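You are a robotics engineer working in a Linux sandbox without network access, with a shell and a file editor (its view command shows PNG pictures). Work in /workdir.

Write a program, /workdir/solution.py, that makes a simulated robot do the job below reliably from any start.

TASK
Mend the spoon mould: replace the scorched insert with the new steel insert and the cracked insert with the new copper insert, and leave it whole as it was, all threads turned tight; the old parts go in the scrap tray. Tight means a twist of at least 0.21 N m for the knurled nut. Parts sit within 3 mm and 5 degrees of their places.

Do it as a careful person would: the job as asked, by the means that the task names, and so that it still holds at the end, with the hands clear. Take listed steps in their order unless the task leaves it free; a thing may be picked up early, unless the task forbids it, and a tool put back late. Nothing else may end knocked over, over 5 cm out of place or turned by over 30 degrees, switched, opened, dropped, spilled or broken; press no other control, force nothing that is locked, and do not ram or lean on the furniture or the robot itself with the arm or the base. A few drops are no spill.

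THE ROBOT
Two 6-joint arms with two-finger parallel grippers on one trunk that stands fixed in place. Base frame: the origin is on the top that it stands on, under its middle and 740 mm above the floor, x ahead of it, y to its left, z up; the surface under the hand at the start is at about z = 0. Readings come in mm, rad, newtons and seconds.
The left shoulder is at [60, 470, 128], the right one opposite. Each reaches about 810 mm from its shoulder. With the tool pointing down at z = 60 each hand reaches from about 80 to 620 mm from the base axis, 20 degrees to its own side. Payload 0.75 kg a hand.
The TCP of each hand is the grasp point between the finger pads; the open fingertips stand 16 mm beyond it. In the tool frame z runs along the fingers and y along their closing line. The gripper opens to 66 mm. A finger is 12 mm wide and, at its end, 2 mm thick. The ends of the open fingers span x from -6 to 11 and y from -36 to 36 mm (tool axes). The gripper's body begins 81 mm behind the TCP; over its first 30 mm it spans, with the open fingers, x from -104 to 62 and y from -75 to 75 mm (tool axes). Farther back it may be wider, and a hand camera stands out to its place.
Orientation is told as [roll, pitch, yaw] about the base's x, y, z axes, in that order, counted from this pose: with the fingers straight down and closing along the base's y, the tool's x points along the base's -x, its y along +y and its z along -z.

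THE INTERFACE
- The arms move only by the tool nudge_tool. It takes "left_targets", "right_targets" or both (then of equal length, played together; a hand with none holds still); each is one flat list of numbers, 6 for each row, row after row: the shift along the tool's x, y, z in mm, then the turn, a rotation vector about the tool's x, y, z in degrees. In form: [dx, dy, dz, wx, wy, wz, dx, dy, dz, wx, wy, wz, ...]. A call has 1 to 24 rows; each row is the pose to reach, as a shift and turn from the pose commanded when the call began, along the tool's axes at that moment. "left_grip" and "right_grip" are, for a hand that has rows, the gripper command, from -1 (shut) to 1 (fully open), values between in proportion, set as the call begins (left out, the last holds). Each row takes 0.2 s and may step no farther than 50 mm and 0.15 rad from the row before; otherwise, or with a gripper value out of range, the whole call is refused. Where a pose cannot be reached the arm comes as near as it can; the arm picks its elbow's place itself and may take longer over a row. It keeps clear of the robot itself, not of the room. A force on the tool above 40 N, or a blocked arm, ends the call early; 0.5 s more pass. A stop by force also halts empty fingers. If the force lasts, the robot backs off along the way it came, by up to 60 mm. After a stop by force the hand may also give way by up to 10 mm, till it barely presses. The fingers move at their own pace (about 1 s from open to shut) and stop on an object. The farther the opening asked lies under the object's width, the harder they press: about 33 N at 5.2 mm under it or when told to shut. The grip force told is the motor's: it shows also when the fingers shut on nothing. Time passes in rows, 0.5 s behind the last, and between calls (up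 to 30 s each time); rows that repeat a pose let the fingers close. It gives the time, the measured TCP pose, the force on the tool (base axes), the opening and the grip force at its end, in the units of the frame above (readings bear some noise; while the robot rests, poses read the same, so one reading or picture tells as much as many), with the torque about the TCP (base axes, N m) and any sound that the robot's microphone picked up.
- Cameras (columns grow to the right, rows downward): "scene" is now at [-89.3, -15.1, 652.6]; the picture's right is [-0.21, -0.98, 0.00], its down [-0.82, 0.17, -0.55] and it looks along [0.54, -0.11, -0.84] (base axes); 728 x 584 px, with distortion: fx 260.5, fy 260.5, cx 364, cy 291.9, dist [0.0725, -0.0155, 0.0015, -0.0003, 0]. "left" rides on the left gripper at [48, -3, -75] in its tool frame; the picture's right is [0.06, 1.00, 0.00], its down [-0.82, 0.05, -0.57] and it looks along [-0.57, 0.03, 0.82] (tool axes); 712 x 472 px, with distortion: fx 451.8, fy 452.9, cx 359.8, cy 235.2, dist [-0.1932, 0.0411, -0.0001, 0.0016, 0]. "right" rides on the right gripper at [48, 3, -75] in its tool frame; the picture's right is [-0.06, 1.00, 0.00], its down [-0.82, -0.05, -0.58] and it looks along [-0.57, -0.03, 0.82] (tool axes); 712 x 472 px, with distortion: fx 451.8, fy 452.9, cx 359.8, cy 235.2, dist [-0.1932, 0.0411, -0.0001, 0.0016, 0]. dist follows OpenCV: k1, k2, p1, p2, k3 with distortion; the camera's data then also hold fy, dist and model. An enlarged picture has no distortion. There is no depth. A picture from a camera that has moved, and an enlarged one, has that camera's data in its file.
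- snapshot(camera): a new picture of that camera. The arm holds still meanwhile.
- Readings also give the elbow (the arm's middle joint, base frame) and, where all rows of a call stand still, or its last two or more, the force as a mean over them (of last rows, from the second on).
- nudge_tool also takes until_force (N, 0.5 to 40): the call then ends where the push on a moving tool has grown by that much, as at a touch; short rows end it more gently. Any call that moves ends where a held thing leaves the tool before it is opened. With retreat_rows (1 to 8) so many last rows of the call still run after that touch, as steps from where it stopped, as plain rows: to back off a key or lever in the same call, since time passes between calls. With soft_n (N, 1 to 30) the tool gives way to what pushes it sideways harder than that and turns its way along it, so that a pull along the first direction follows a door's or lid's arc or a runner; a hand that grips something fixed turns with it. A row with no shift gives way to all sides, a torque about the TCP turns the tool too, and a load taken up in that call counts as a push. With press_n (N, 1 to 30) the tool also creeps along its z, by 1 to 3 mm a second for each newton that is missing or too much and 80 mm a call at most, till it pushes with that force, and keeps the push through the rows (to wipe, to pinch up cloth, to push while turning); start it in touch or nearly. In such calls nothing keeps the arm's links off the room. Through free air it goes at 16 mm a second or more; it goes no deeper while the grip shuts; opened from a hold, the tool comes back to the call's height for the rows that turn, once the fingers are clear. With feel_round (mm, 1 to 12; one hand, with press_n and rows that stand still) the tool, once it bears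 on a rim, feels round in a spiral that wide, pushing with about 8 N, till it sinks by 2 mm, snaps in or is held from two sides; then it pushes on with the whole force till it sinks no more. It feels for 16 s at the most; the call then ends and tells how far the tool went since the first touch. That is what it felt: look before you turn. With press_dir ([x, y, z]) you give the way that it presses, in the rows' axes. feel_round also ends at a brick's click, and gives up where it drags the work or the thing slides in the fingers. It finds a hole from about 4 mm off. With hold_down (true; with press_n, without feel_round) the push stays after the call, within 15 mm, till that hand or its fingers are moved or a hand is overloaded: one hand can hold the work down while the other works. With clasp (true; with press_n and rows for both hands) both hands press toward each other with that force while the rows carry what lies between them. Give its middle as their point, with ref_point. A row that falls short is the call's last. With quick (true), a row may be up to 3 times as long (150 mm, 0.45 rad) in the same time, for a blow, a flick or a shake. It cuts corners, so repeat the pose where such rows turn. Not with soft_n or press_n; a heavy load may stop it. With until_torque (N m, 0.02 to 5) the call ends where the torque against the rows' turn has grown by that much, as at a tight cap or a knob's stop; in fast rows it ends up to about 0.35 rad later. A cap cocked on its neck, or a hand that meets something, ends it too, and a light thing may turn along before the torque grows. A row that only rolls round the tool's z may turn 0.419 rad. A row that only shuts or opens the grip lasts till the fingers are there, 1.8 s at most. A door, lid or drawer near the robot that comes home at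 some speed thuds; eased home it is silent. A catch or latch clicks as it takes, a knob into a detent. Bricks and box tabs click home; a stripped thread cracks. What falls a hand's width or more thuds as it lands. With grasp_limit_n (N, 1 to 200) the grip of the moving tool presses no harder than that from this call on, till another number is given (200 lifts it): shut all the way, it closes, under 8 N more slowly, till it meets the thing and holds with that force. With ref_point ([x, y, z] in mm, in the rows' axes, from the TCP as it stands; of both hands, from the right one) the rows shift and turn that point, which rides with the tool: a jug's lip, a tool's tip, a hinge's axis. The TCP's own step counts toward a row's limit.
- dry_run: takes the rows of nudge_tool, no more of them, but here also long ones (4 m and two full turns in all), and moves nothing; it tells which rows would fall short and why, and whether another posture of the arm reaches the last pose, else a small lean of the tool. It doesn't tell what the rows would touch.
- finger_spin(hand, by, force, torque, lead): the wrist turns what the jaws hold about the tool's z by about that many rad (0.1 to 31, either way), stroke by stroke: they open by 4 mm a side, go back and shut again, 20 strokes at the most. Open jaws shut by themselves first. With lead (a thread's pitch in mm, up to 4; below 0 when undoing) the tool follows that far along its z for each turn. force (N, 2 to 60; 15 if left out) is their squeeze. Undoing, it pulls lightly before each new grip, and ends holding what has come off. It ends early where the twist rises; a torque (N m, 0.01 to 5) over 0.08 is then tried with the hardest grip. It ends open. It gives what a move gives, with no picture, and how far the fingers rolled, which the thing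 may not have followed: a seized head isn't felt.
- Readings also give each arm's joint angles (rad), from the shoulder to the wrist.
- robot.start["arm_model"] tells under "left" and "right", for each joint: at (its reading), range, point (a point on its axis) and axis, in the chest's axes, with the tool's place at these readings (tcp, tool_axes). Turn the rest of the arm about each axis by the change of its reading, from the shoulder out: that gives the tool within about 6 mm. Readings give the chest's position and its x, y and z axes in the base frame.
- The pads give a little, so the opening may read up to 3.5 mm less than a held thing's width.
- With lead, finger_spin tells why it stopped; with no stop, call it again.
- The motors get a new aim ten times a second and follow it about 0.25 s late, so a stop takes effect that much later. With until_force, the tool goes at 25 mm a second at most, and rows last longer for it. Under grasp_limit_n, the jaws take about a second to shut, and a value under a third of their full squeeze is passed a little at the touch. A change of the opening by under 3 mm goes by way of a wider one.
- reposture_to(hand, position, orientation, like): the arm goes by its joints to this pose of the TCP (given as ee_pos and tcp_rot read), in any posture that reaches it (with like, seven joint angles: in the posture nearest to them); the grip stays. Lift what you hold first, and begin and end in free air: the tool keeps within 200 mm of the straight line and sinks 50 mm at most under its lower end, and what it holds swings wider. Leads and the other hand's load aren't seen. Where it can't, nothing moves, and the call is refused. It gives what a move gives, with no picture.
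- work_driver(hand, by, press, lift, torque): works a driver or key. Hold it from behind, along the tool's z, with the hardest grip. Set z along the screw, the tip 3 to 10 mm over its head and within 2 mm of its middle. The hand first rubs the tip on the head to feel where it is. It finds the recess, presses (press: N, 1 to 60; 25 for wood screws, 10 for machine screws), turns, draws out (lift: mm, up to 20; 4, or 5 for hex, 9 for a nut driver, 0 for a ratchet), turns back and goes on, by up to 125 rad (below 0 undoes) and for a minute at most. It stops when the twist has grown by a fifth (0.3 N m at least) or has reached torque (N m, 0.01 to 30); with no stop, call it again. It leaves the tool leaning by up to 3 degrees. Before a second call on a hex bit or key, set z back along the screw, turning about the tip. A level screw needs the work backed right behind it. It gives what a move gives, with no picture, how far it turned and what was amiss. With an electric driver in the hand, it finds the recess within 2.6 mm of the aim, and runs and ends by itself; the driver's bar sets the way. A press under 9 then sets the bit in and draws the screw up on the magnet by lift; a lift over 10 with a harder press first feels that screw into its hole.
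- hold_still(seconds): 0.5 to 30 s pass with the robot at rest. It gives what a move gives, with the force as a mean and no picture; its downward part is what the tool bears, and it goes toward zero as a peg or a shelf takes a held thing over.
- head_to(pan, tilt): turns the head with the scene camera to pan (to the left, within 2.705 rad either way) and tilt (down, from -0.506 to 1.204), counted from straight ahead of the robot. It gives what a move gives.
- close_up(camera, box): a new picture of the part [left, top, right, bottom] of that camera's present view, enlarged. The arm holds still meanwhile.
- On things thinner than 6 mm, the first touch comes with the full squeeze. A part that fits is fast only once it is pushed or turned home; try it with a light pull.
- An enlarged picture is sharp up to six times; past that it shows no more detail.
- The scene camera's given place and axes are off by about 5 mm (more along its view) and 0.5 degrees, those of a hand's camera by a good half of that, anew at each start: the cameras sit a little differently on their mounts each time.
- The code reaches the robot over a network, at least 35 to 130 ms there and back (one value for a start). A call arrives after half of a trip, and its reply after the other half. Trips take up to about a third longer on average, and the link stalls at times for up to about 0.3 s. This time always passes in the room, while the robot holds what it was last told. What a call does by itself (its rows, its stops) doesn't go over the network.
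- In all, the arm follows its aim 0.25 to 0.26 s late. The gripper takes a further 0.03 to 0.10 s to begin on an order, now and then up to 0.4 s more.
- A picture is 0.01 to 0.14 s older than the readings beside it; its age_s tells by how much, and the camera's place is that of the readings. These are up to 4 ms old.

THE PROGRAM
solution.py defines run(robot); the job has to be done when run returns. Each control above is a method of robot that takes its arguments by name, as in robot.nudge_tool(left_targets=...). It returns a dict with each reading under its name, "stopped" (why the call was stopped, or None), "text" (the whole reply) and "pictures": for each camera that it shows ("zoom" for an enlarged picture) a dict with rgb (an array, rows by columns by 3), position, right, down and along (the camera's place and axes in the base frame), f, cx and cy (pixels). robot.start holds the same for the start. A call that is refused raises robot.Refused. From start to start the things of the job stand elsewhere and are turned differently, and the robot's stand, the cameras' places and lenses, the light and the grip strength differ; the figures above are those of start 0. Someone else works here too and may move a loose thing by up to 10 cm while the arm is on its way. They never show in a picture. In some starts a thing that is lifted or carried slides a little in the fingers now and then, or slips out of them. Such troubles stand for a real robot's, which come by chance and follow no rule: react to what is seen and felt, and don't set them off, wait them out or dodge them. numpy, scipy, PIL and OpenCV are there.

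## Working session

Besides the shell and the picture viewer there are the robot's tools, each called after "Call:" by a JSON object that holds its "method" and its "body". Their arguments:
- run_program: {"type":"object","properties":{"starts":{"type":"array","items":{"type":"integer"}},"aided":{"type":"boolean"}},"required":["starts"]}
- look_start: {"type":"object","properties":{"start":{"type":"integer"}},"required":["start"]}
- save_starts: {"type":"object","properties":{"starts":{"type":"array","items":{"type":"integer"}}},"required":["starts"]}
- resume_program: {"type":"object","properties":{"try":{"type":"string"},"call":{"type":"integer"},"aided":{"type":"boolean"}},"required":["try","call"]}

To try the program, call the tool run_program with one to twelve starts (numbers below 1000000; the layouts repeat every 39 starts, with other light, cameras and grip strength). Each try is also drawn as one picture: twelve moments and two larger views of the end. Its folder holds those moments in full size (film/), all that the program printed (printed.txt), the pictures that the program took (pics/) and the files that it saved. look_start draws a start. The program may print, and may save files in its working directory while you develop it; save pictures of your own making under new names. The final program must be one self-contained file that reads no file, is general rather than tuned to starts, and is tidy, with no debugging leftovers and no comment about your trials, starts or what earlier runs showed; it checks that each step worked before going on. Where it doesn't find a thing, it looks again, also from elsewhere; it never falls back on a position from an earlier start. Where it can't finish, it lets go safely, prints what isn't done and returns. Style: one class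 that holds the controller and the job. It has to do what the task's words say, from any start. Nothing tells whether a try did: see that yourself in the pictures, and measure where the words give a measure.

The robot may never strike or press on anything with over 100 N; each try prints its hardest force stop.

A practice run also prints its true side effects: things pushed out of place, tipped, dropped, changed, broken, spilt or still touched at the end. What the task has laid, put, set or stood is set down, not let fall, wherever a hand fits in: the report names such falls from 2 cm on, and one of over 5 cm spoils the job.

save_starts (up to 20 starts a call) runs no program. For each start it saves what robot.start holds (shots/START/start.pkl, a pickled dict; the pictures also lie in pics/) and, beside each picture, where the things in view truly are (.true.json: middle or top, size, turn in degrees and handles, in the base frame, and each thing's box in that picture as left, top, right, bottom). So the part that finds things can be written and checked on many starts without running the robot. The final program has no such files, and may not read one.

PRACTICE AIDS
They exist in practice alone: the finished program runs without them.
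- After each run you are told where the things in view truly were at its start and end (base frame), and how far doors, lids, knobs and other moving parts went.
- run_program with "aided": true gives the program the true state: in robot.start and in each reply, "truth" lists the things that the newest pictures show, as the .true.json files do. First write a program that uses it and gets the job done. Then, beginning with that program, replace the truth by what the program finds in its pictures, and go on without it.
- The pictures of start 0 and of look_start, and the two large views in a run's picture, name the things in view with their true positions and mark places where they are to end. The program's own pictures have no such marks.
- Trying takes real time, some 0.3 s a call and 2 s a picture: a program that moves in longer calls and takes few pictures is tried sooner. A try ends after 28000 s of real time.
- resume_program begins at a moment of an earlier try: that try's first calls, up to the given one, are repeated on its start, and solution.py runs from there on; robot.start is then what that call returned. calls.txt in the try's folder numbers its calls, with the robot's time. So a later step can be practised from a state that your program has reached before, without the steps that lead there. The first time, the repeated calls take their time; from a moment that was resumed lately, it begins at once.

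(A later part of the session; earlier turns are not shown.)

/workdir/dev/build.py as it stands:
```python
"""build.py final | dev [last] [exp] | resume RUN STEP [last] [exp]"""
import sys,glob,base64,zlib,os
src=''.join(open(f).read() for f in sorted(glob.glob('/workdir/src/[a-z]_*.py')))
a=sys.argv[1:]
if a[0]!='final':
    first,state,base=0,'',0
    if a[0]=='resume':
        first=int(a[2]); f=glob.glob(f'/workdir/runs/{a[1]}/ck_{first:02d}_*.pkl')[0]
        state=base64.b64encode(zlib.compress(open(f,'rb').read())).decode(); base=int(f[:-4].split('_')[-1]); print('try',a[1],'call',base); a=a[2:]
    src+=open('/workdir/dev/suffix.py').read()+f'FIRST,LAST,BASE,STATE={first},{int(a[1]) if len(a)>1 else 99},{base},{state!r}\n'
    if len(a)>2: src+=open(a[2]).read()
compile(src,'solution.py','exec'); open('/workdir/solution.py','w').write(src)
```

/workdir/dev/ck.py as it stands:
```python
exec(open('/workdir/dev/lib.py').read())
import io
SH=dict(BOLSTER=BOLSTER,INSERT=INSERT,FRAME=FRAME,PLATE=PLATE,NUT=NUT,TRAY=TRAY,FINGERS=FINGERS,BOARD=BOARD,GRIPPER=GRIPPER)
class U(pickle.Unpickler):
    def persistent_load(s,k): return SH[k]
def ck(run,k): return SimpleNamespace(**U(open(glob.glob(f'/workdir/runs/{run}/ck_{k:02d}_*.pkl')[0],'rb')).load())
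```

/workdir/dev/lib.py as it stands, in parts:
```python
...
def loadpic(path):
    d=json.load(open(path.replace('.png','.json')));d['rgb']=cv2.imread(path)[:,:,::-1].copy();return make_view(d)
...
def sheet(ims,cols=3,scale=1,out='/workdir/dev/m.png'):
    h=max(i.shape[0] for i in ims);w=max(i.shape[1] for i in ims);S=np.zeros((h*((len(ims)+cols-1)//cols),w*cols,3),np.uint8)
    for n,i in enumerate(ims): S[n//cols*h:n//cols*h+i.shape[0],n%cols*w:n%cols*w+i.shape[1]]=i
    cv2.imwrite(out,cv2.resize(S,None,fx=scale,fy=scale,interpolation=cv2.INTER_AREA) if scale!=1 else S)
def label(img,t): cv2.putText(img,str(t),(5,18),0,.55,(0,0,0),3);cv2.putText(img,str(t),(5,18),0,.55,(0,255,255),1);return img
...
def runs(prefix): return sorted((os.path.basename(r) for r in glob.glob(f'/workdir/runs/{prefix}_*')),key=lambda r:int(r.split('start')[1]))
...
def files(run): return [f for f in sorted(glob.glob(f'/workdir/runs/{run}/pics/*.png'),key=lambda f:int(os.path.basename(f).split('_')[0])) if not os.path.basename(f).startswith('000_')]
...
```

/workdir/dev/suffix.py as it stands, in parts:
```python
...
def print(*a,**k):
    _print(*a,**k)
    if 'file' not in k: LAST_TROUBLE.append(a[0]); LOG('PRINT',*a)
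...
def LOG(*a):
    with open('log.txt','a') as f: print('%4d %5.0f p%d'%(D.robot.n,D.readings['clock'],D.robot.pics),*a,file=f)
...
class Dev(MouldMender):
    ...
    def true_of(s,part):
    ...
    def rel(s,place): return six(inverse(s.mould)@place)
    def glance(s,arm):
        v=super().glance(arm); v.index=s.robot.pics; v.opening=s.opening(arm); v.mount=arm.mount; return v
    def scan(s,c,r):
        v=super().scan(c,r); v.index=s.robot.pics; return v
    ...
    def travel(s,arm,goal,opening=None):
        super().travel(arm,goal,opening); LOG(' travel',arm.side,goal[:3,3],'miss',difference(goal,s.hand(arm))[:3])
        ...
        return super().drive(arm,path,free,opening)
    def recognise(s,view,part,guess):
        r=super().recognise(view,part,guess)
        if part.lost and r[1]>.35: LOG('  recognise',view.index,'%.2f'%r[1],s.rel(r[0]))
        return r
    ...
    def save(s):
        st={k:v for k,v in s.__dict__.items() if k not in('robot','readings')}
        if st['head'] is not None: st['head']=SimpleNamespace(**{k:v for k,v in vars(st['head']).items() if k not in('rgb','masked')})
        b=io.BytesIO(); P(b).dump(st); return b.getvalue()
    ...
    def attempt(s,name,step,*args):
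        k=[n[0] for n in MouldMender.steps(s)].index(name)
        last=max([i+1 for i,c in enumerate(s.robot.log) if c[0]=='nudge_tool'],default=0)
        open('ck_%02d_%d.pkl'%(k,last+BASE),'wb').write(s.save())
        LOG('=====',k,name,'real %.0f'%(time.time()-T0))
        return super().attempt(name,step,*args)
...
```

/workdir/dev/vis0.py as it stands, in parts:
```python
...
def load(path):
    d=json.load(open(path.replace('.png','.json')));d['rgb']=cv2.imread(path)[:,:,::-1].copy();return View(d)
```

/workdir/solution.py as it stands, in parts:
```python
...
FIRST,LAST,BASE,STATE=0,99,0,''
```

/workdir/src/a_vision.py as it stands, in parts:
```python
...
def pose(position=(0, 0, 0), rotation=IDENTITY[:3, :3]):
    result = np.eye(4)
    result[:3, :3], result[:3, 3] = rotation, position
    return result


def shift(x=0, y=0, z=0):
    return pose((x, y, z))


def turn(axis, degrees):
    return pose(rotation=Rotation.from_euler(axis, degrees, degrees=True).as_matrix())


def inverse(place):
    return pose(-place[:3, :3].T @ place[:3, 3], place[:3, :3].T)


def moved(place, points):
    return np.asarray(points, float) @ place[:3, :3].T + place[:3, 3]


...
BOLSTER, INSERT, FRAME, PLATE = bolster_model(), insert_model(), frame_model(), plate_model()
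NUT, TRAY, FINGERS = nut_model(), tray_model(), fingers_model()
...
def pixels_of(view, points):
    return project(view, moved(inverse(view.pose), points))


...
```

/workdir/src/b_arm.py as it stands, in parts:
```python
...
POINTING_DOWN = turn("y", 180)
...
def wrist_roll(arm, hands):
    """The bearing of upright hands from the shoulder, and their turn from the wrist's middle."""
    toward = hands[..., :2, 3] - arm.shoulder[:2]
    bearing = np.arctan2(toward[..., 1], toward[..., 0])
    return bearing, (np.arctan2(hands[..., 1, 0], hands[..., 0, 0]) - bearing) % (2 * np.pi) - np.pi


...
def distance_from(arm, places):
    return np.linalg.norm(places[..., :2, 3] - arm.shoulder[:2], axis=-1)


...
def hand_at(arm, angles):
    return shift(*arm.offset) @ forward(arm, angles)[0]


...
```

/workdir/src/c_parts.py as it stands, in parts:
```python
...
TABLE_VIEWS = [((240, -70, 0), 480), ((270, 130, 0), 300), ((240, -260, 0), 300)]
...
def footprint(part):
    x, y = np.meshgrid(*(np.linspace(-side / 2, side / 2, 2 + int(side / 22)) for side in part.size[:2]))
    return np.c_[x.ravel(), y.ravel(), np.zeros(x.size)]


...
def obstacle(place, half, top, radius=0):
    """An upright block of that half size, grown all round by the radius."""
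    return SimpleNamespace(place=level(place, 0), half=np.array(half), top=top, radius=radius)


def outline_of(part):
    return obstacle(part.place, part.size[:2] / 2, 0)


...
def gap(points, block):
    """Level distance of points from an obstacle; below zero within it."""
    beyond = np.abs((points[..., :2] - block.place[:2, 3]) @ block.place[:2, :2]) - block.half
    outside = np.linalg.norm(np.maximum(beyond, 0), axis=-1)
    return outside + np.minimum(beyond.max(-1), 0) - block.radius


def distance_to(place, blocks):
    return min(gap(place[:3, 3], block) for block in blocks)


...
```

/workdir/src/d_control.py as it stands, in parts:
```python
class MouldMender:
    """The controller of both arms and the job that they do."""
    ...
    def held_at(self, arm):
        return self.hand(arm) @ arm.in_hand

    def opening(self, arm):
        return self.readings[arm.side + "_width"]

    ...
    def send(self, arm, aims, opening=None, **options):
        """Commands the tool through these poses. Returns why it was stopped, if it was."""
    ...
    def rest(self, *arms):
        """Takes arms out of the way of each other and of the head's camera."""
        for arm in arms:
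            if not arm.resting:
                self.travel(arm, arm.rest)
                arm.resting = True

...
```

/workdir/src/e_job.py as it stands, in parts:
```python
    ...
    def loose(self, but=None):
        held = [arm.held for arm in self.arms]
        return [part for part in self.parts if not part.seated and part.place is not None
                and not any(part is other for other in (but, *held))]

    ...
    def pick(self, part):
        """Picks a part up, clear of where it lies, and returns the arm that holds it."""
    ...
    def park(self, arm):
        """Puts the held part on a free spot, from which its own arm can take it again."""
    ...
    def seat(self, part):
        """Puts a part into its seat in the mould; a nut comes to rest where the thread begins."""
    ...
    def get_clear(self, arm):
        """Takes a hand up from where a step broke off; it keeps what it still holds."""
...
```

View /workdir/runs/025_start15/film.png

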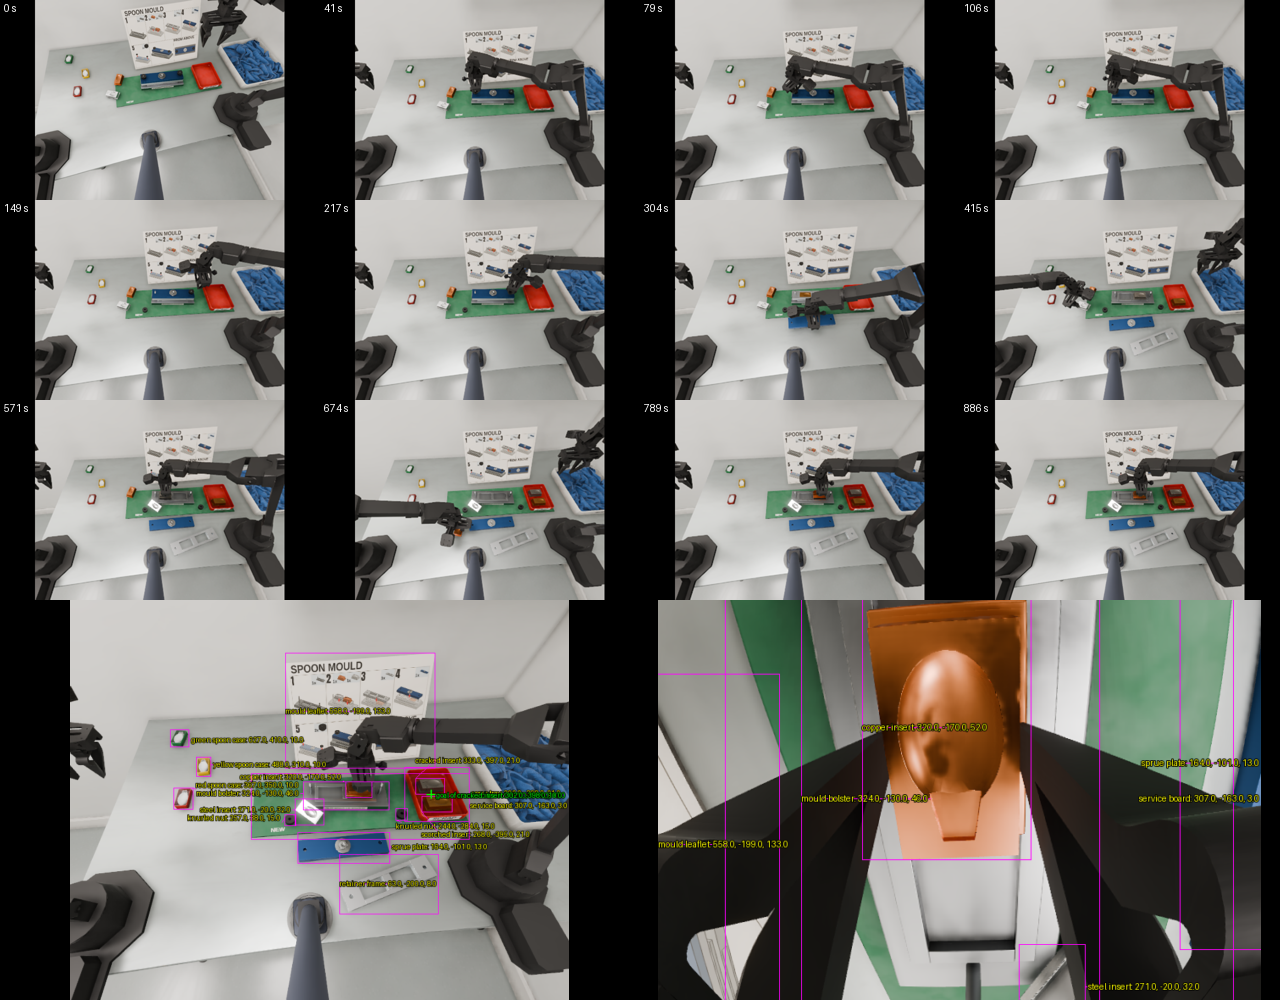

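```bash
cd /workdir; python - <<'E'
import pickle
for run,name in (('025_start15','steel insert'),('025_start13','retainer frame'),('025_start13','knurled nut')):
    d=pickle.load(open(f'runs/{run}/log.pkl','rb'))
    T=[c[2]['truth'] for c in d['log'] if c[2].get('truth')]
    for t in reversed(T):
        x=[q for q in t if q['name']==name]
        if x: print(x[0]); break
E
grep -n -B8 -A6 "held thing left" runs/025_start7/log.txt | cut -c1-190 | head -60
```

```text
{'name': 'steel insert', 'centre': [271.0, -20.0, 32.0], 'size': [72.0, 42.0, 23.0], 'yaw': -129.0, 'tilt': 25, 'foot_top_z': [5.0, 58.0]}
{'name': 'retainer frame', 'centre': [227.0, -93.0, 25.0], 'size': [240.0, 56.0, 16.0], 'yaw': -91.0, 'tilt': 155, 'foot_top_z': [1.0, 50.0]}
{'name': 'knurled nut', 'centre': [259.0, 69.0, 15.0], 'size': [30.0, 30.0, 17.0], 'yaw': -137.0, 'tilt': 0, 'foot_top_z': [6.0, 23.0]}
440- 820   947 p158  roll 2.92 q 2.911 w 27.3 9.5 z 91.6 T 0.06 
441- 822   952 p158  roll -2.92 q -2.904 w 40.3 0.0 z 91.5 T -0.05 
442- 822   952 p158  settle 0 [ 0.2  0.4  1.2] -> [ 0.2  0.4  1.2] [ 0.2  0.  -0. ] sag [  1.2 -24.1 -10.3  -0.2   7.4   3.4]
443- 824   959 p158  roll 2.92 q 2.912 w 27.2 11.9 z 90.3 T 0.07 
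444- 826   963 p158  roll -2.92 q -2.912 w 40.2 0.1 z 89.7 T -0.03 
445- 828   965 p158  settle 2 [ 0.6 -0.6  1.8] -> [ 0.3 -0.  -0.5] [ 0.1  0.3  0. ] sag [  0.8 -24.2 -10.2  -0.4   5.2   2.5]
446- 830   967 p158 STOPPED stopped in row 6 (right hand): the torque grew by the amount asked; the commanded pose is now the measured one
447- 830   969 p158  roll 2.92 q -1.184 w 26.6 9.5 z 94.3 T -0.05 stopped in row 6 (right hand): the torque grew by the amount asked; the commanded pose is now the measured one
448: 831   969 p158 STOPPED stopped in row 1 (right hand): the held thing left the tool; the commanded pose is now the measured one
449: 831   970 p158 PRINT While running the left nut down: the right arm was stopped in row 1 (right hand): the held thing left the tool; the commanded pose is now the measured one.
450: 831   970 p158 RECOVER ['While running the left nut down: the right arm was stopped in row 1 (right hand): the held thing left the tool; the commanded pose is now the measured one.']
451: 832   970 p158 STOPPED stopped in row 1 (right hand): the held thing left the tool; the commanded pose is now the measured one
452: 832   971 p158 PRINT While running the left nut down: the right arm was stopped in row 1 (right hand): the held thing left the tool; the commanded pose is now the measured one.
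453: 832   971 p158 RECOVER ['While running the left nut down: the right arm was stopped in row 1 (right hand): the held thing left the tool; the commanded pose is now the measured one.']
454- 838   982 p158  travel right [ 300. -440.  220.] miss [ 2.9 -0.8 -7.9]
455- 840   982 p160  find_mould ['0.84'] [-0.9  0.2  0. ] [ 0.   0.  -0.1]
456- 844   988 p163  travel right [ 278.8   17.1  150.4] miss [-0.8  0.7  4.7]
457- 845   988 p164  sight right ['0.76'] fix [ 0.   0.6  1.2] [ 0.4 -0.2 -0.1]
458- 845   988 p164  observe left nut 0.84 [-101.3   -0.5   67.6] [  -0.1   -0.  -166. ] TRUE [-102.    -0.2   66. ] yaw 140 tilt 0
459- 847   991 p165  sight right ['0.83'] fix [ 0.2 -0.2 -0.5] [-0. -0.  0.]
```

```bash
cd /workdir; cat dev/pecks.py; python dev/pecks.py 025 | cut -c1-200; grep -h "twist" runs/025_start8/log.txt | cut -c1-300
```

```text
import sys,re,glob
for f in sorted(glob.glob(f'runs/{sys.argv[1]}_start*/log.txt'),key=lambda f:int(f.split('start')[1].split('/')[0])):
    out=[]
    for sec in open(f).read().split('===== ')[1:]:
        if not sec.split(' ',1)[1].startswith('fitting'): continue
        L=sec.split('\n'); r=''
        for i,l in enumerate(L):
            if 'feel' in l and re.search(r'plan \[ *-6\. +-9\.',l):
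                m=re.search(r'TRUE \[(.*?)\] yaw (\S+) tilt (\d+)',L[i+1]); ok=i+2<len(L) and 'feel' in L[i+2]
                r+=('+' if ok else '-')+(m.group(3) if m else '?')
        out.append(sec.split()[3][:3]+':'+r[:40])
    print(f.split('/')[1][4:],' '.join(out))
start4 ste:+1 cop:+1 ret:+0+1+4+1+1 spr:+1+1+0+1+0+0+0+0 lef:+1 rig:+2
start6 ste:+0+0+1 cop:+1 ret:+3+1 spr:+1+1 lef:+1+0+0+0+1+1+0 rig:+1+3
start7 ste:+0+1 cop:+0 ret:+1+1+1+1 spr:+1 lef:+0+1+1+0+1+1+1+1+1+1 rig:+3
start8 ste:+1 cop:+0 ret:+2+1 spr:+1 lef:+2 rig:+2
start11 ste:+1+1+1+1 cop:+1+1 ret:+1+1+1 spr:+3+4+3+1+1+1 lef:+1+2 rig:+3
start12 ste:+1+1+1 cop:+1 ret:+0+0+1+0+1+1+0+0+4+0+1+0+1+0+1+0+0+1+0+0 spr:+0+0+1+1+1 lef:+2 rig:+2
start13 
start14 ste:+1 cop:+1 ret:+2 spr:+1 lef:+1+0 rig:+2
start15 ste:+25-? cop:+1+6
start16 ste:+1 cop:+1 ret:+1+2 spr:+1+0+1+4+1 lef:+1 rig:+2
start17 ste:+0 cop:+0 ret:+1+1+0 spr:+1+0 lef:+1-0 rig:+2
start19 ste:+1 cop:+1 ret:+1 spr:+4+3+1+4+1+0+1+1+1 lef:+1 rig:+2
 751  1030 p139  twist [0.36]
 795  1085 p142  twist [0.25, 0.28, 0.27, 0.24, 0.3, 0.3, 0.29, 0.27, 0.31, 0.34, 0.34, 0.34, 0.32, 0.37, 0.39, 0.04]
 847  1141 p150  twist [0.16, 0.27, 0.34, 0.33, 0.33, 0.37, 0.37, 0.41, 0.38, 0.39, 0.48, 0.46, 0.44, 0.49, 0.56, 0.53, 0.61]
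 871  1176 p153  twist [0.72]
```

```bash
cd /workdir; cp -r src dev/src_025; python - <<'E'
s=open('dev/suffix.py').read()
s=s.replace("k=[n[0] for n in MouldMender.steps(s)].index(name)","k=([n[0] for n in MouldMender.steps(s)]+[name]).index(name)")
old=s[s.index("    drops=0\n"):s.index("    def recognise(s")]
new='''    drops=0; drop_next=False
    def drive(s,arm,path,free,opening=None):
        if arm.held and len(path)>9 and free and (s.drop_next or DROP and s.drops<4 and RNG.random()<DROP):
            part=arm.held
            blocks=[obstacle(s.mould,(125,45),0),outline_of(s.tray),*map(outline_of,s.loose())]
            places=[hand_at(arm,a)@arm.in_hand for a in path]
            over=[k for k,p in enumerate(places[:-1]) if k and min(gap(moved(p,footprint(part)),b).min() for b in blocks)<3]
            k=RNG.choice(over) if over else RNG.integers(1,len(path)-1); s.drops+=1; s.drop_next=False
            super().drive(arm,path[:k+1],False); LOG('DROP',part.name,s.rel(s.held_at(arm)),'over',len(over),'of',len(path))
            try: s.send(arm,[arm.aim],min(66,s.opening(arm)+9)); s.send(arm,[arm.aim@shift(z=-30)]); s.send(arm,[arm.aim],0)
            finally: raise RuntimeError('dropped on purpose')
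        return super().drive(arm,path,free,opening)
    def checkpoint(s,k):
        last=max([i+1 for i,c in enumerate(s.robot.log) if c[0]=='nudge_tool'],default=0)
        open('ck_%02d_%d.pkl'%(k,last+BASE),'wb').write(s.save())
'''
s=s.replace(old,new)
s=s.replace("""        last=max([i+1 for i,c in enumerate(s.robot.log) if c[0]=='nudge_tool'],default=0)
        open('ck_%02d_%d.pkl'%(k,last+BASE),'wb').write(s.save())
        LOG('=====""","""        s.checkpoint(k)
        LOG('=====""")
open('dev/suffix.py','w').write(s)
E
cat > dev/stats.py <<'E'
def truth_of(s,part,near):
    s.true_of(part)
    c=[t for t in s.robot.truth if t['name']==('knurled nut' if part.shape is NUT else part.name)]
    fix=s.mould@inverse(s.tm)
    if part.shape is NUT:
        o=[n for n in s.nuts if n is not part][0]
        c=[t for t in c if np.linalg.norm(moved(fix,t['centre'])[:2]-o.place[:2,3])>12]
    if not c: return None,None
    t=c[0]; return t,fix@shift(*t['centre'][:2],t['foot_top_z'][0])@turn('z',t['yaw'])
CASE=[30]
def cycle(s,part,goal,times):
    for n in range(times):
        try:
            arm=s.pick(part); s.drop_next=True
            g=goal(part,n)
            if g is None: s.park(arm)
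            else: s.travel(arm,min((g@turn('z',a)@inverse(arm.in_hand) for a in (0,180)),key=lambda h:abs(wrist_roll(arm,h)[1])))
            s.drop_next=False; s.park(arm); continue
        except (RuntimeError,ValueError,s.robot.Refused) as e:
            s.drop_next=False; LOG('TROUBLE',e); dropped='purpose' in str(e) or 'left the tool' in str(e)
        try:
            for a in s.arms:
                if not a.resting: s.get_clear(a)
                if a.held: s.park(a)
            s.rest(*s.arms)
            near=part.place; s.scan(*TABLE_VIEWS[0]); first=s.robot.pics
            t,place=truth_of(s,part,near)
            LOG('LANDED' if dropped else 'LEFT',part.name,t and (t['tilt'],t['foot_top_z'],s.rel(place)))
            if t is None: part.place=None; return
            if t['tilt']>3 or not dropped:
                s.checkpoint(CASE[0]); s.scan((*near[:2,3],20),200); s.scan(t['centre'],160+40*part.long)
                arm=min(s.arms,key=lambda a:distance_from(a,place)+80*(a is s.left))
                s.travel(arm,shift(*t['centre'][:2],t['centre'][2]+95)@POINTING_DOWN@turn('z',0)@shift(x=17),66); s.glance(arm)
                LOG('CASE',CASE[0],part.name,'pics',first,s.robot.pics,json.dumps(t)); CASE[0]+=1
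            if part.shape is INSERT and part.seat is not None and False: pass
            part.place,part.lost,part.seated=place,False,False
            if t['tilt']>3: return
        except (RuntimeError,ValueError,s.robot.Refused) as e:
            LOG('TROUBLE2',e); return
    try:
        if part.place[2,3]>12 or np.abs(moved(inverse(s.mould),part.place[:3,3])[:2]/[140,70]).max()<1: s.park(s.pick(part))
    except (RuntimeError,ValueError,s.robot.Refused) as e:
        LOG('TROUBLE3',e)
        for a in s.arms:
            if not a.resting: s.get_clear(a)
import json
def EXPERIMENT(s):
    steps=MouldMender.steps(s)
    for k in (0,1): s.attempt(*steps[k])
    over=lambda p,n: s.mould@p.seat@shift(z=p.entry+22)
    for nut in s.nuts: cycle(s,nut,lambda p,n: over(p,n) if n and np.linalg.norm((over(p,n)-p.place)[:2,3])>40 else None,3)
    s.review=lambda:None
    for k in (4,5,6):
        if not s.attempt(*steps[k]): return
    tray=lambda p,n: over(p,n) if distance_to(p.place,[outline_of(s.tray)])<30 else s.tray.place@shift(z=100)
    for p in (s.scorched,s.cracked): cycle(s,p,tray,3)
    for p in (s.steel,s.copper): cycle(s,p,lambda p,n: over(p,n) if np.linalg.norm((over(p,n)-p.place)[:2,3])>60 else None,3)
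    for p in (s.frame,s.plate): cycle(s,p,lambda p,n: over(p,n) if np.linalg.norm((over(p,n)-p.place)[:2,3])>60 else None,3)
    print('done')
E
python dev/build.py dev 99 dev/stats.py
```

```text
(no output)
```

Call:
{"method": "run_program", "body": {"starts": [0,2,5,9,13,15], "aided": true}}

```text
start 0: the program ran to its end; ended at 303 s after 185 calls; force stops 0; side effects: none; picture: runs/026_start0/film.png
truly, at the start (base frame, mm): mould bolster middle [307.0, -136.0, 45.0], turned -80.0 degrees; steel insert middle [464.0, 137.0, 11.0], turned 76.0 degrees; copper insert middle [172.0, 106.0, 15.0], turned -114.0 degrees; retainer frame middle [307.0, -136.0, 43.0], turned -80.0 degrees; sprue plate middle [307.0, -136.0, 63.0], turned -80.0 degrees; knurled nut middle [290.0, -35.0, 75.0], turned -80.0 degrees; knurled nut middle [324.0, -237.0, 75.0], turned -80.0 degrees; mould scrap top [301.0, -399.0, 10.0], turned -89.0 degrees; scrap tray middle [301.0, -399.0, 21.0], turned -89.0 degrees; red spoon case middle [367.0, 350.0, 10.0], turned 178.0 degrees; yellow spoon case middle [488.0, 310.0, 10.0], turned -174.0 degrees; green spoon case middle [627.0, 410.0, 10.0], turned 172.0 degrees; blue t-shirt middle [331.0, -700.0, 22.0], its own corners (two of the hem, then the upper outer ends) [[491.0, -810.0, 40.0], [221.0, -801.0, 34.0], [174.0, -678.0, 20.0], [469.0, -654.0, 36.0]], the middle of its top edge [297.0, -576.0, 44.0], 23% lying open; laundry basket middle [335.0, -700.0, 25.0], turned -90.0 degrees; mould leaflet middle [509.0, -171.0, 133.0], turned -90.0 degrees; service board middle [298.0, -164.0, 3.0], turned -89.0 degrees
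truly, at the end (base frame, mm): mould bolster middle [307.0, -136.0, 45.0], turned -80.0 degrees; steel insert middle [464.0, 137.0, 11.0], turned 76.0 degrees; copper insert middle [172.0, 106.0, 15.0], turned -113.0 degrees; retainer frame middle [307.0, -136.0, 43.0], turned -80.0 degrees; sprue plate middle [307.0, -136.0, 63.0], turned -80.0 degrees; knurled nut middle [187.0, -73.0, 11.0], turned -173.0 degrees; knurled nut middle [233.0, -242.0, 20.0], turned 69.0 degrees; mould scrap top [301.0, -399.0, 10.0], turned -89.0 degrees; service board middle [298.0, -164.0, 3.0], turned -89.0 degrees; scrap tray middle [301.0, -399.0, 21.0], turned -89.0 degrees; red spoon case middle [367.0, 350.0, 10.0], turned 178.0 degrees; mould leaflet middle [509.0, -171.0, 133.0], turned -90.0 degrees; yellow spoon case middle [488.0, 310.0, 10.0], turned -174.0 degrees; green spoon case middle [627.0, 410.0, 10.0], turned 172.0 degrees
FAILED AttributeError("Can't get local object 'EXPERIMENT.<locals>.<lambda>'")
calls 185 clock 302.6 real 551

start 2: the program ran to its end; ended at 338 s after 207 calls; force stops 0; side effects: none; picture: runs/026_start2/film.png
truly, at the start (base frame, mm): mould bolster middle [284.0, -46.0, 45.0], turned -89.0 degrees; steel insert middle [132.0, 20.0, 11.0], turned -67.0 degrees; copper insert middle [317.0, 275.0, 15.0], turned -147.0 degrees; retainer frame middle [284.0, -46.0, 43.0], turned -89.0 degrees; sprue plate middle [284.0, -46.0, 63.0], turned -89.0 degrees; knurled nut middle [283.0, 56.0, 75.0], turned -89.0 degrees; knurled nut middle [286.0, -148.0, 75.0], turned -89.0 degrees; mould scrap top [299.0, -301.0, 10.0], turned -86.0 degrees; service board middle [281.0, -66.0, 3.0], turned -86.0 degrees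; blue t-shirt middle [331.0, -651.0, 22.0], its own corners (two of the hem, then the upper outer ends) [[490.0, -760.0, 40.0], [221.0, -751.0, 34.0], [174.0, -628.0, 20.0], [469.0, -605.0, 36.0]], the middle of its top edge [296.0, -526.0, 44.0], 23% lying open; laundry basket middle [335.0, -650.0, 25.0], turned -90.0 degrees; scrap tray middle [299.0, -301.0, 21.0], turned -86.0 degrees; mould leaflet middle [556.0, -152.0, 133.0], turned -86.0 degrees; yellow spoon case middle [488.0, 360.0, 10.0], turned -174.0 degrees; red spoon case middle [367.0, 400.0, 10.0], turned 178.0 degrees
truly, at the end (base frame, mm): mould bolster middle [284.0, -46.0, 45.0], turned -89.0 degrees; steel insert middle [132.0, 20.0, 11.0], turned -67.0 degrees; copper insert middle [317.0, 275.0, 15.0], turned -147.0 degrees; retainer frame middle [285.0, -46.0, 43.0], turned -89.0 degrees; sprue plate middle [285.0, -46.0, 63.0], turned -89.0 degrees; knurled nut middle [209.0, 111.0, 15.0], turned 129.0 degrees; knurled nut middle [163.0, -61.0, 14.0], turned 65.0 degrees; service board middle [281.0, -66.0, 3.0], turned -86.0 degrees; red spoon case middle [367.0, 400.0, 10.0], turned 178.0 degrees; yellow spoon case middle [488.0, 360.0, 10.0], turned -174.0 degrees; scrap tray middle [299.0, -300.0, 21.0], turned -86.0 degrees; green spoon case middle [627.0, 460.0, 10.0], turned 172.0 degrees; mould leaflet middle [556.0, -152.0, 133.0], turned -86.0 degrees
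FAILED AttributeError("Can't get local object 'EXPERIMENT.<locals>.<lambda>'")
calls 207 clock 337.6 real 601

start 5: the program ran to its end; ended at 279 s after 162 calls; force stops 0; side effects: none; picture: runs/026_start5/film.png
truly, at the start (base frame, mm): mould bolster middle [300.0, -137.0, 45.0], turned -85.0 degrees; steel insert middle [266.0, 207.0, 16.0], turned -116.0 degrees; copper insert middle [387.0, 72.0, 17.0], turned -168.0 degrees; retainer frame middle [300.0, -137.0, 43.0], turned -85.0 degrees; sprue plate middle [300.0, -137.0, 63.0], turned -85.0 degrees; knurled nut middle [292.0, -35.0, 75.0], turned -85.0 degrees; knurled nut middle [308.0, -238.0, 75.0], turned -85.0 degrees; mould scrap top [294.0, -356.0, 10.0], turned -89.0 degrees; scrap tray middle [294.0, -356.0, 21.0], turned -89.0 degrees; red spoon case middle [367.0, 350.0, 10.0], turned 178.0 degrees; yellow spoon case middle [488.0, 310.0, 10.0], turned -174.0 degrees; blue t-shirt middle [331.0, -701.0, 22.0], its own corners (two of the hem, then the upper outer ends) [[490.0, -810.0, 40.0], [221.0, -801.0, 34.0], [174.0, -678.0, 20.0], [469.0, -655.0, 36.0]], the middle of its top edge [296.0, -576.0, 44.0], 23% lying open; green spoon case middle [627.0, 410.0, 10.0], turned 172.0 degrees; laundry basket middle [335.0, -700.0, 25.0], turned -90.0 degrees
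truly, at the end (base frame, mm): mould bolster middle [300.0, -137.0, 45.0], turned -85.0 degrees; steel insert middle [266.0, 207.0, 16.0], turned -116.0 degrees; copper insert middle [387.0, 72.0, 17.0], turned -168.0 degrees; retainer frame middle [300.0, -137.0, 43.0], turned -85.0 degrees; sprue plate middle [300.0, -137.0, 63.0], turned -85.0 degrees; knurled nut middle [265.0, -1.0, 18.0], turned -68.0 degrees; knurled nut middle [226.0, -34.0, 15.0], turned -18.0 degrees; mould scrap top [294.0, -356.0, 10.0], turned -89.0 degrees; service board middle [290.0, -121.0, 3.0], turned -89.0 degrees; red spoon case middle [367.0, 350.0, 10.0], turned 178.0 degrees; yellow spoon case middle [488.0, 310.0, 10.0], turned -174.0 degrees; mould leaflet middle [549.0, -41.0, 133.0], turned -93.0 degrees; scrap tray middle [294.0, -356.0, 21.0], turned -89.0 degrees; green spoon case middle [627.0, 410.0, 10.0], turned 172.0 degrees
FAILED AttributeError("Can't get local object 'EXPERIMENT.<locals>.<lambda>'")
calls 162 clock 278.7 real 489

start 9: the program ran to its end; ended at 270 s after 148 calls; force stops 0; side effects: none; picture: runs/026_start9/film.png
truly, at the start (base frame, mm): mould bolster middle [292.0, -84.0, 45.0], turned -100.0 degrees; steel insert middle [197.0, 169.0, 15.0], turned -120.0 degrees; copper insert middle [400.0, 169.0, 17.0], turned 154.0 degrees; retainer frame middle [292.0, -84.0, 43.0], turned -100.0 degrees; sprue plate middle [292.0, -84.0, 63.0], turned -100.0 degrees; knurled nut middle [310.0, 17.0, 75.0], turned -100.0 degrees; knurled nut middle [274.0, -184.0, 75.0], turned -100.0 degrees; mould scrap top [293.0, -373.0, 10.0], turned -91.0 degrees; scrap tray middle [293.0, -373.0, 21.0], turned -91.0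 degrees; red spoon case middle [367.0, 350.0, 10.0], turned 178.0 degrees; yellow spoon case middle [488.0, 310.0, 10.0], turned -174.0 degrees; mould leaflet middle [534.0, -176.0, 133.0], turned -86.0 degrees; green spoon case middle [627.0, 410.0, 10.0], turned 172.0 degrees; service board middle [299.0, -138.0, 3.0], turned -91.0 degrees; blue t-shirt middle [331.0, -701.0, 22.0], its own corners (two of the hem, then the upper outer ends) [[490.0, -810.0, 40.0], [221.0, -801.0, 34.0], [174.0, -678.0, 20.0], [469.0, -655.0, 36.0]], the middle of its top edge [296.0, -576.0, 44.0], 23% lying open; laundry basket middle [335.0, -700.0, 25.0], turned -90.0 degrees
truly, at the end (base frame, mm): mould bolster middle [292.0, -84.0, 45.0], turned -100.0 degrees; steel insert middle [197.0, 170.0, 15.0], turned -119.0 degrees; copper insert middle [400.0, 169.0, 17.0], turned 154.0 degrees; retainer frame middle [292.0, -84.0, 43.0], turned -100.0 degrees; sprue plate middle [292.0, -84.0, 63.0], turned -100.0 degrees; knurled nut middle [293.0, 56.0, 18.0], turned -63.0 degrees; knurled nut middle [168.0, -275.0, 9.0], turned -145.0 degrees; mould scrap top [293.0, -373.0, 10.0], turned -91.0 degrees; scrap tray middle [293.0, -373.0, 21.0], turned -91.0 degrees; service board middle [299.0, -138.0, 3.0], turned -91.0 degrees; red spoon case middle [367.0, 350.0, 10.0], turned 178.0 degrees; yellow spoon case middle [488.0, 310.0, 10.0], turned -174.0 degrees; green spoon case middle [627.0, 410.0, 10.0], turned 172.0 degrees; mould leaflet middle [534.0, -176.0, 133.0], turned -86.0 degrees
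FAILED AttributeError("Can't get local object 'EXPERIMENT.<locals>.<lambda>'")
calls 148 clock 270.3 real 575

start 13: the program ran to its end; ended at 278 s after 152 calls; force stops 0; side effects: none; picture: runs/026_start13/film.png
truly, at the start (base frame, mm): mould bolster middle [296.0, -105.0, 45.0], turned -96.0 degrees; steel insert middle [217.0, 154.0, 17.0], turned 104.0 degrees; copper insert middle [396.0, 104.0, 17.0], turned 58.0 degrees; retainer frame middle [296.0, -105.0, 43.0], turned -96.0 degrees; sprue plate middle [296.0, -105.0, 63.0], turned -96.0 degrees; knurled nut middle [306.0, -3.0, 75.0], turned -96.0 degrees; knurled nut middle [285.0, -206.0, 75.0], turned -96.0 degrees; mould scrap top [304.0, -354.0, 10.0], turned -91.0 degrees; scrap tray middle [304.0, -354.0, 21.0], turned -91.0 degrees; red spoon case middle [367.0, 350.0, 10.0], turned 178.0 degrees; yellow spoon case middle [488.0, 310.0, 10.0], turned -174.0 degrees; service board middle [309.0, -119.0, 3.0], turned -91.0 degrees; blue t-shirt middle [331.0, -700.0, 22.0], its own corners (two of the hem, then the upper outer ends) [[491.0, -810.0, 40.0], [221.0, -801.0, 34.0], [174.0, -678.0, 20.0], [469.0, -654.0, 36.0]], the middle of its top edge [297.0, -576.0, 44.0], 23% lying open; laundry basket middle [335.0, -700.0, 25.0], turned -90.0 degrees; mould leaflet middle [555.0, -109.0, 133.0], turned -88.0 degrees; green spoon case middle [627.0, 410.0, 10.0], turned 172.0 degrees
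truly, at the end (base frame, mm): mould bolster middle [296.0, -105.0, 45.0], turned -96.0 degrees; steel insert middle [216.0, 154.0, 17.0], turned 103.0 degrees; copper insert middle [396.0, 104.0, 17.0], turned 58.0 degrees; retainer frame middle [296.0, -105.0, 43.0], turned -96.0 degrees; sprue plate middle [296.0, -105.0, 63.0], turned -96.0 degrees; knurled nut middle [297.0, 59.0, 14.0], turned -9.0 degrees; knurled nut middle [69.0, -161.0, 14.0], turned 136.0 degrees; mould scrap top [304.0, -354.0, 10.0], turned -91.0 degrees; red spoon case middle [367.0, 350.0, 10.0], turned 178.0 degrees; service board middle [309.0, -119.0, 3.0], turned -91.0 degrees; yellow spoon case middle [488.0, 310.0, 10.0], turned -174.0 degrees; scrap tray middle [304.0, -354.0, 21.0], turned -91.0 degrees; green spoon case middle [627.0, 410.0, 10.0], turned 172.0 degrees
FAILED AttributeError("Can't get local object 'EXPERIMENT.<locals>.<lambda>'")
calls 152 clock 278.3 real 547

start 15: the program ran to its end; ended at 292 s after 173 calls; force stops 0; side effects: none; picture: runs/026_start15/film.png
truly, at the start (base frame, mm): mould bolster middle [324.0, -131.0, 45.0], turned -96.0 degrees; steel insert middle [298.0, 160.0, 16.0], turned -117.0 degrees; copper insert middle [393.0, 118.0, 17.0], turned -20.0 degrees; retainer frame middle [324.0, -130.0, 43.0], turned -96.0 degrees; sprue plate middle [324.0, -130.0, 63.0], turned -96.0 degrees; knurled nut middle [335.0, -29.0, 75.0], turned -96.0 degrees; knurled nut middle [314.0, -232.0, 75.0], turned -96.0 degrees; mould scrap top [302.0, -398.0, 10.0], turned -91.0 degrees; scrap tray middle [302.0, -398.0, 21.0], turned -91.0 degrees; red spoon case middle [367.0, 350.0, 10.0], turned 178.0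 degrees; service board middle [307.0, -163.0, 3.0], turned -91.0 degrees; yellow spoon case middle [488.0, 310.0, 10.0], turned -174.0 degrees; mould leaflet middle [558.0, -199.0, 133.0], turned -89.0 degrees; green spoon case middle [627.0, 410.0, 10.0], turned 172.0 degrees
truly, at the end (base frame, mm): mould bolster middle [324.0, -131.0, 45.0], turned -96.0 degrees; steel insert middle [298.0, 161.0, 16.0], turned -117.0 degrees; copper insert middle [393.0, 118.0, 17.0], turned -20.0 degrees; retainer frame middle [324.0, -131.0, 43.0], turned -96.0 degrees; sprue plate middle [324.0, -131.0, 63.0], turned -96.0 degrees; knurled nut middle [258.0, 22.0, 15.0], turned 44.0 degrees; knurled nut middle [297.0, -269.0, 15.0], turned -49.0 degrees; mould scrap top [302.0, -398.0, 10.0], turned -91.0 degrees; service board middle [307.0, -163.0, 3.0], turned -91.0 degrees; scrap tray middle [302.0, -398.0, 21.0], turned -91.0 degrees; red spoon case middle [367.0, 350.0, 10.0], turned 178.0 degrees; mould leaflet middle [558.0, -199.0, 133.0], turned -89.0 degrees; yellow spoon case middle [488.0, 310.0, 10.0], turned -174.0 degrees; green spoon case middle [627.0, 410.0, 10.0], turned 172.0 degrees; laundry basket middle [335.0, -700.0, 25.0], turned -90.0 degrees; blue t-shirt middle [331.0, -700.0, 22.0], its own corners (two of the hem, then the upper outer ends) [[491.0, -810.0, 40.0], [221.0, -801.0, 34.0], [174.0, -678.0, 20.0], [469.0, -654.0, 36.0]], the middle of its top edge [297.0, -576.0, 44.0], 23% lying open
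FAILED AttributeError("Can't get local object 'EXPERIMENT.<locals>.<lambda>'")
calls 173 clock 292.1 real 545
```

```bash
cd /workdir; grep -h -E "DROP|LANDED|LEFT|TROUBLE[23]|CASE" runs/026_start*/log.txt | cut -c1-150 | sed 's/{"name.*//'
```

```text
  83   131 p20 DROP left nut [-95.7  -5.5 108. ] [  0.2  -0.3 129.3] over 4 of 20
  92   147 p21 LANDED left nut (168, [0.0, 23.0], '[ -82.9 -107.2   -6. ] [  0.   0. -93.]')
  96   152 p24 CASE 30 left nut pics 21 24 
 150   255 p26 DROP right nut [102.7  -8.3 108.8] [ -0.   -0.1 108.4] over 3 of 16
 159   270 p27 LANDED right nut (0, [6.0, 23.0], '[107.  -89.9   0. ] [   0.    0.  164.]')
 173   289 p29 DROP right nut [101.8  -6.6 108.6] [ 0.2  0.1 -5.6] over 13 of 24
 181   299 p30 LANDED right nut (90, [0.0, 39.0], '[ 91.5 -91.3  -6. ] [   0.    0.  149.]')
 185   303 p33 CASE 31 right nut pics 30 33 
  78   138 p21 DROP left nut [-122.7  -17.2  100.8] [ -0.6   0.4 -38.4] over 26 of 45
  86   149 p22 LANDED left nut (180, [6.0, 23.0], '[-163.2  -16.1    0. ] [  0.   0.  87.]')
  90   154 p25 CASE 30 left nut pics 22 25 
 139   258 p27 DROP right nut [106.9  -6.6 106.4] [   0.1    0.1  131.5] over 3 of 15
 148   273 p28 LANDED right nut (90, [-6.0, 33.0], '[  79.4 -219.9  -12. ] [   0.    0. -128.]')
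 152   278 p31 CASE 31 right nut pics 28 31 
  79   127 p20 DROP left nut [-116.7  -19.   106.6] [  0.3  -0.8 132.7] over 6 of 19
  88   143 p21 LANDED left nut (0, [67.0, 84.0], '[-118.6  -19.5   61. ] [   0.    0.  155.]')
 100   160 p23 DROP left nut [-125.4  -48.3  108.2] [   0.2   -0.1 -124.3] over 6 of 19
 108   170 p24 LANDED left nut (180, [6.0, 23.0], '[-145.3  -81.6    0. ] [   0.    0.  140.]')
 112   175 p27 CASE 30 left nut pics 24 27 
 160   273 p29 DROP right nut [105.8  -0.9 103.5] [ -0.3   0.3 125. ] over 19 of 34
 169   289 p30 LANDED right nut (180, [6.0, 23.0], '[140.1 -12.4   0. ] [  0.   0.  47.]')
 173   292 p33 CASE 31 right nut pics 30 33 
  83   140 p20 DROP left nut [-127.8  -45.7  111.4] [  0.2   0.7 -98.5] over 24 of 70
  91   150 p21 LANDED left nut (180, [6.0, 23.0], '[-158.3  -72.2    0. ] [   0.    0. -142.]')
  95   155 p24 CASE 30 left nut pics 21 24 
 149   261 p26 DROP right nut [ 46.8 -25.  105.6] [  2.5  -2.3 103.6] over 14 of 42
 158   276 p27 LANDED right nut (0, [67.0, 84.0], '[ 45.6 -25.8  61. ] [   0.    0.  105.]')
 174   296 p29 DROP right nut [ 77.5  -9.8 108.7] [  0.1   0.2 -32.1] over 17 of 19
 182   305 p30 LANDED right nut (0, [67.0, 84.0], '[ 77.8 -10.4  61. ] [   0.    0.  147.]')
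 195   322 p32 DROP right nut [ 24.5 -32.2 113.2] [ 1.4  3.8 -5.1] over 5 of 27
 203   332 p33 LANDED right nut (90, [-6.0, 33.0], '[  12.9 -121.2  -12. ] [   0.    0.  154.]')
 207   338 p36 CASE 31 right nut pics 33 36 
  80   132 p21 DROP left nut [-138.1  -26.3  105.3] [ -0.1  -0.4 -17.4] over 35 of 64
  88   144 p22 LANDED left nut (47, [-2.0, 38.0], '[-138.4  -22.    -8. ] [  0.   0.  17.]')
  92   149 p25 CASE 30 left nut pics 22 25 
 150   263 p27 DROP right nut [-105.3  -34.3  104.7] [ -2.    0.9 -78.9] over 44 of 60
 158   274 p28 LANDED right nut (180, [6.0, 23.0], '[-109.1  -64.7    0. ] [  0.   0.  67.]')
 162   279 p31 CASE 31 right nut pics 28 31 
  73   130 p20 DROP left nut [-138.5  -20.5  104.2] [  0.6   1.5 -98.3] over 30 of 66
  81   140 p21 LANDED left nut (47, [-2.0, 38.0], '[-138.   -23.3   -8. ] [  0.   0.  37.]')
  85   144 p24 CASE 30 left nut pics 21 24 
 135   250 p26 DROP right nut [106.1  -3.3 108.5] [  0.2  -1.  137. ] over 3 of 17
 144   267 p27 LANDED right nut (180, [0.0, 17.0], '[209.6 -88.9  -6. ] [  0.   0. -45.]')
 148   270 p30 CASE 31 right nut pics 27 30 
```

```bash
cd /workdir; cat > dev/cases.py <<'E'
exec(open('/workdir/dev/ck.py').read())
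import re
def cases(prefix):
    for run in runs(prefix):
        for l in open(f'/workdir/runs/{run}/log.txt'):
            m=re.search(r'CASE (\d+) (.*) pics (\d+) (\d+) (\{.*)',l)
            if m: yield SimpleNamespace(run=run,k=int(m[1]),name=m[2],first=int(m[3]),last=int(m[4]),t=json.loads(m[5]),F=files(run))
if __name__=='__main__' and len(sys.argv)>1 and sys.argv[0].endswith('cases.py'):
    ims=[]
    for c in cases(sys.argv[1]):
        if len(sys.argv)>2 and not re.search(sys.argv[2],c.name): continue
        for n in (c.last-1,c.last):
            v=loadpic(c.F[n-1]); u=pixels_of(v,[c.t['centre']])[0]
            r=(c.t['size'][0]*.6+22)*v.focal[0]/np.linalg.norm(v.pose[:3,3]-c.t['centre'])
            im=cv2.getRectSubPix(np.ascontiguousarray(v.rgb[:,:,::-1]),(int(2*r),int(2*r)),tuple(u.astype(float)))
            im=cv2.resize(im,(220,220),interpolation=cv2.INTER_CUBIC)
            if 'nut' in c.name: im=(255*(im/255.)**.55).astype(np.uint8)
            ims.append(label(im,'%s/%d t%d'%(c.run[9:],c.k,c.t['tilt'])))
    sheet(ims,6)
E
python dev/cases.py 026
```

```text
(no output)
```

View /workdir/dev/m.png

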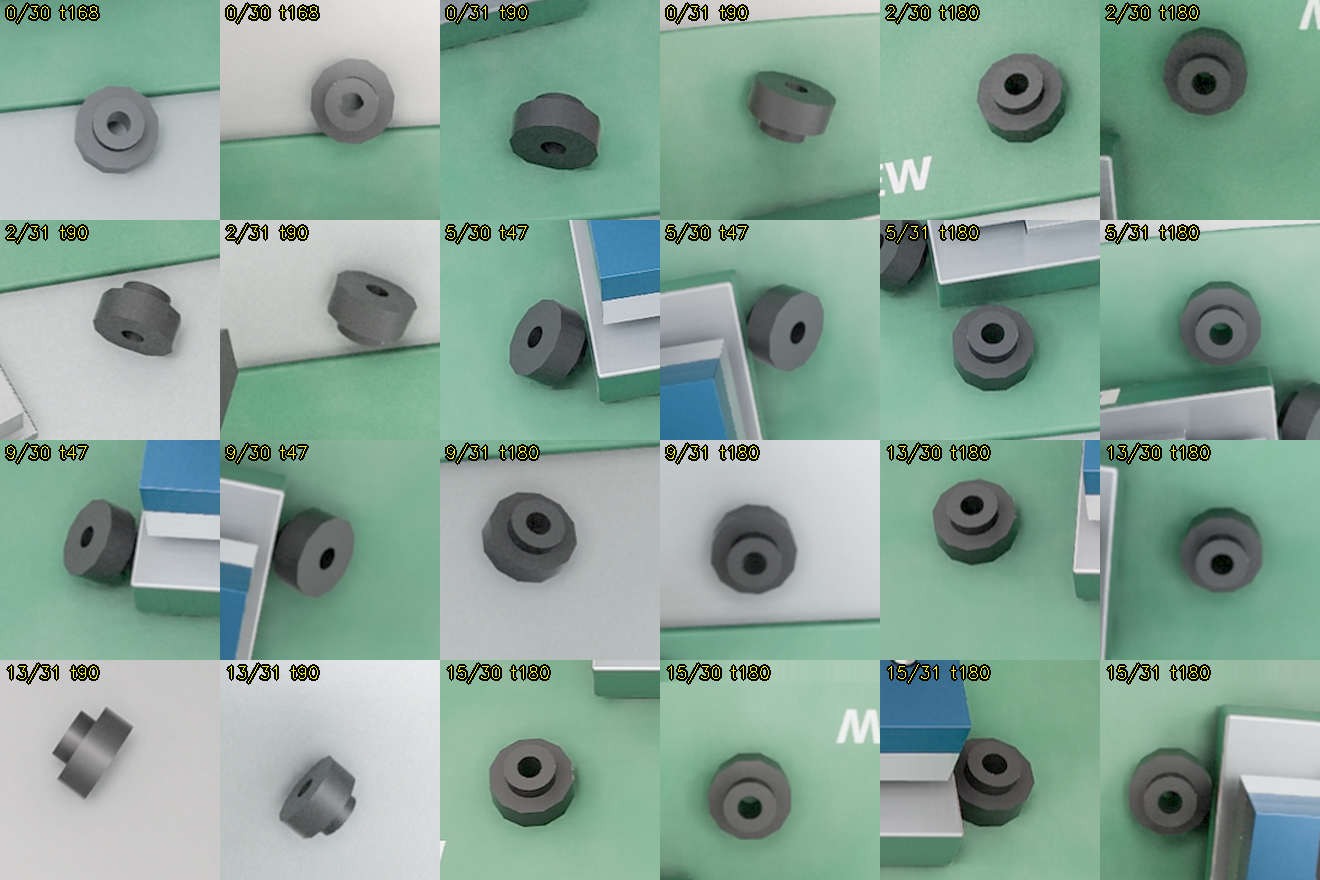

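```bash
cd /workdir; python - <<'E'
s=open('dev/stats.py').read()
s=s.replace("    for nut in s.nuts: cycle(s,nut,lambda p,n: over(p,n) if n and np.linalg.norm((over(p,n)-p.place)[:2,3])>40 else None,3)\n    s.review=lambda:None\n    for k in (4,5,6):","    Dev.review=lambda s:None\n    for k in (2,3,4,5,6):")
open('dev/stats.py','w').write(s)
E
python dev/build.py dev 99 dev/stats.py
```

```text
(no output)
```

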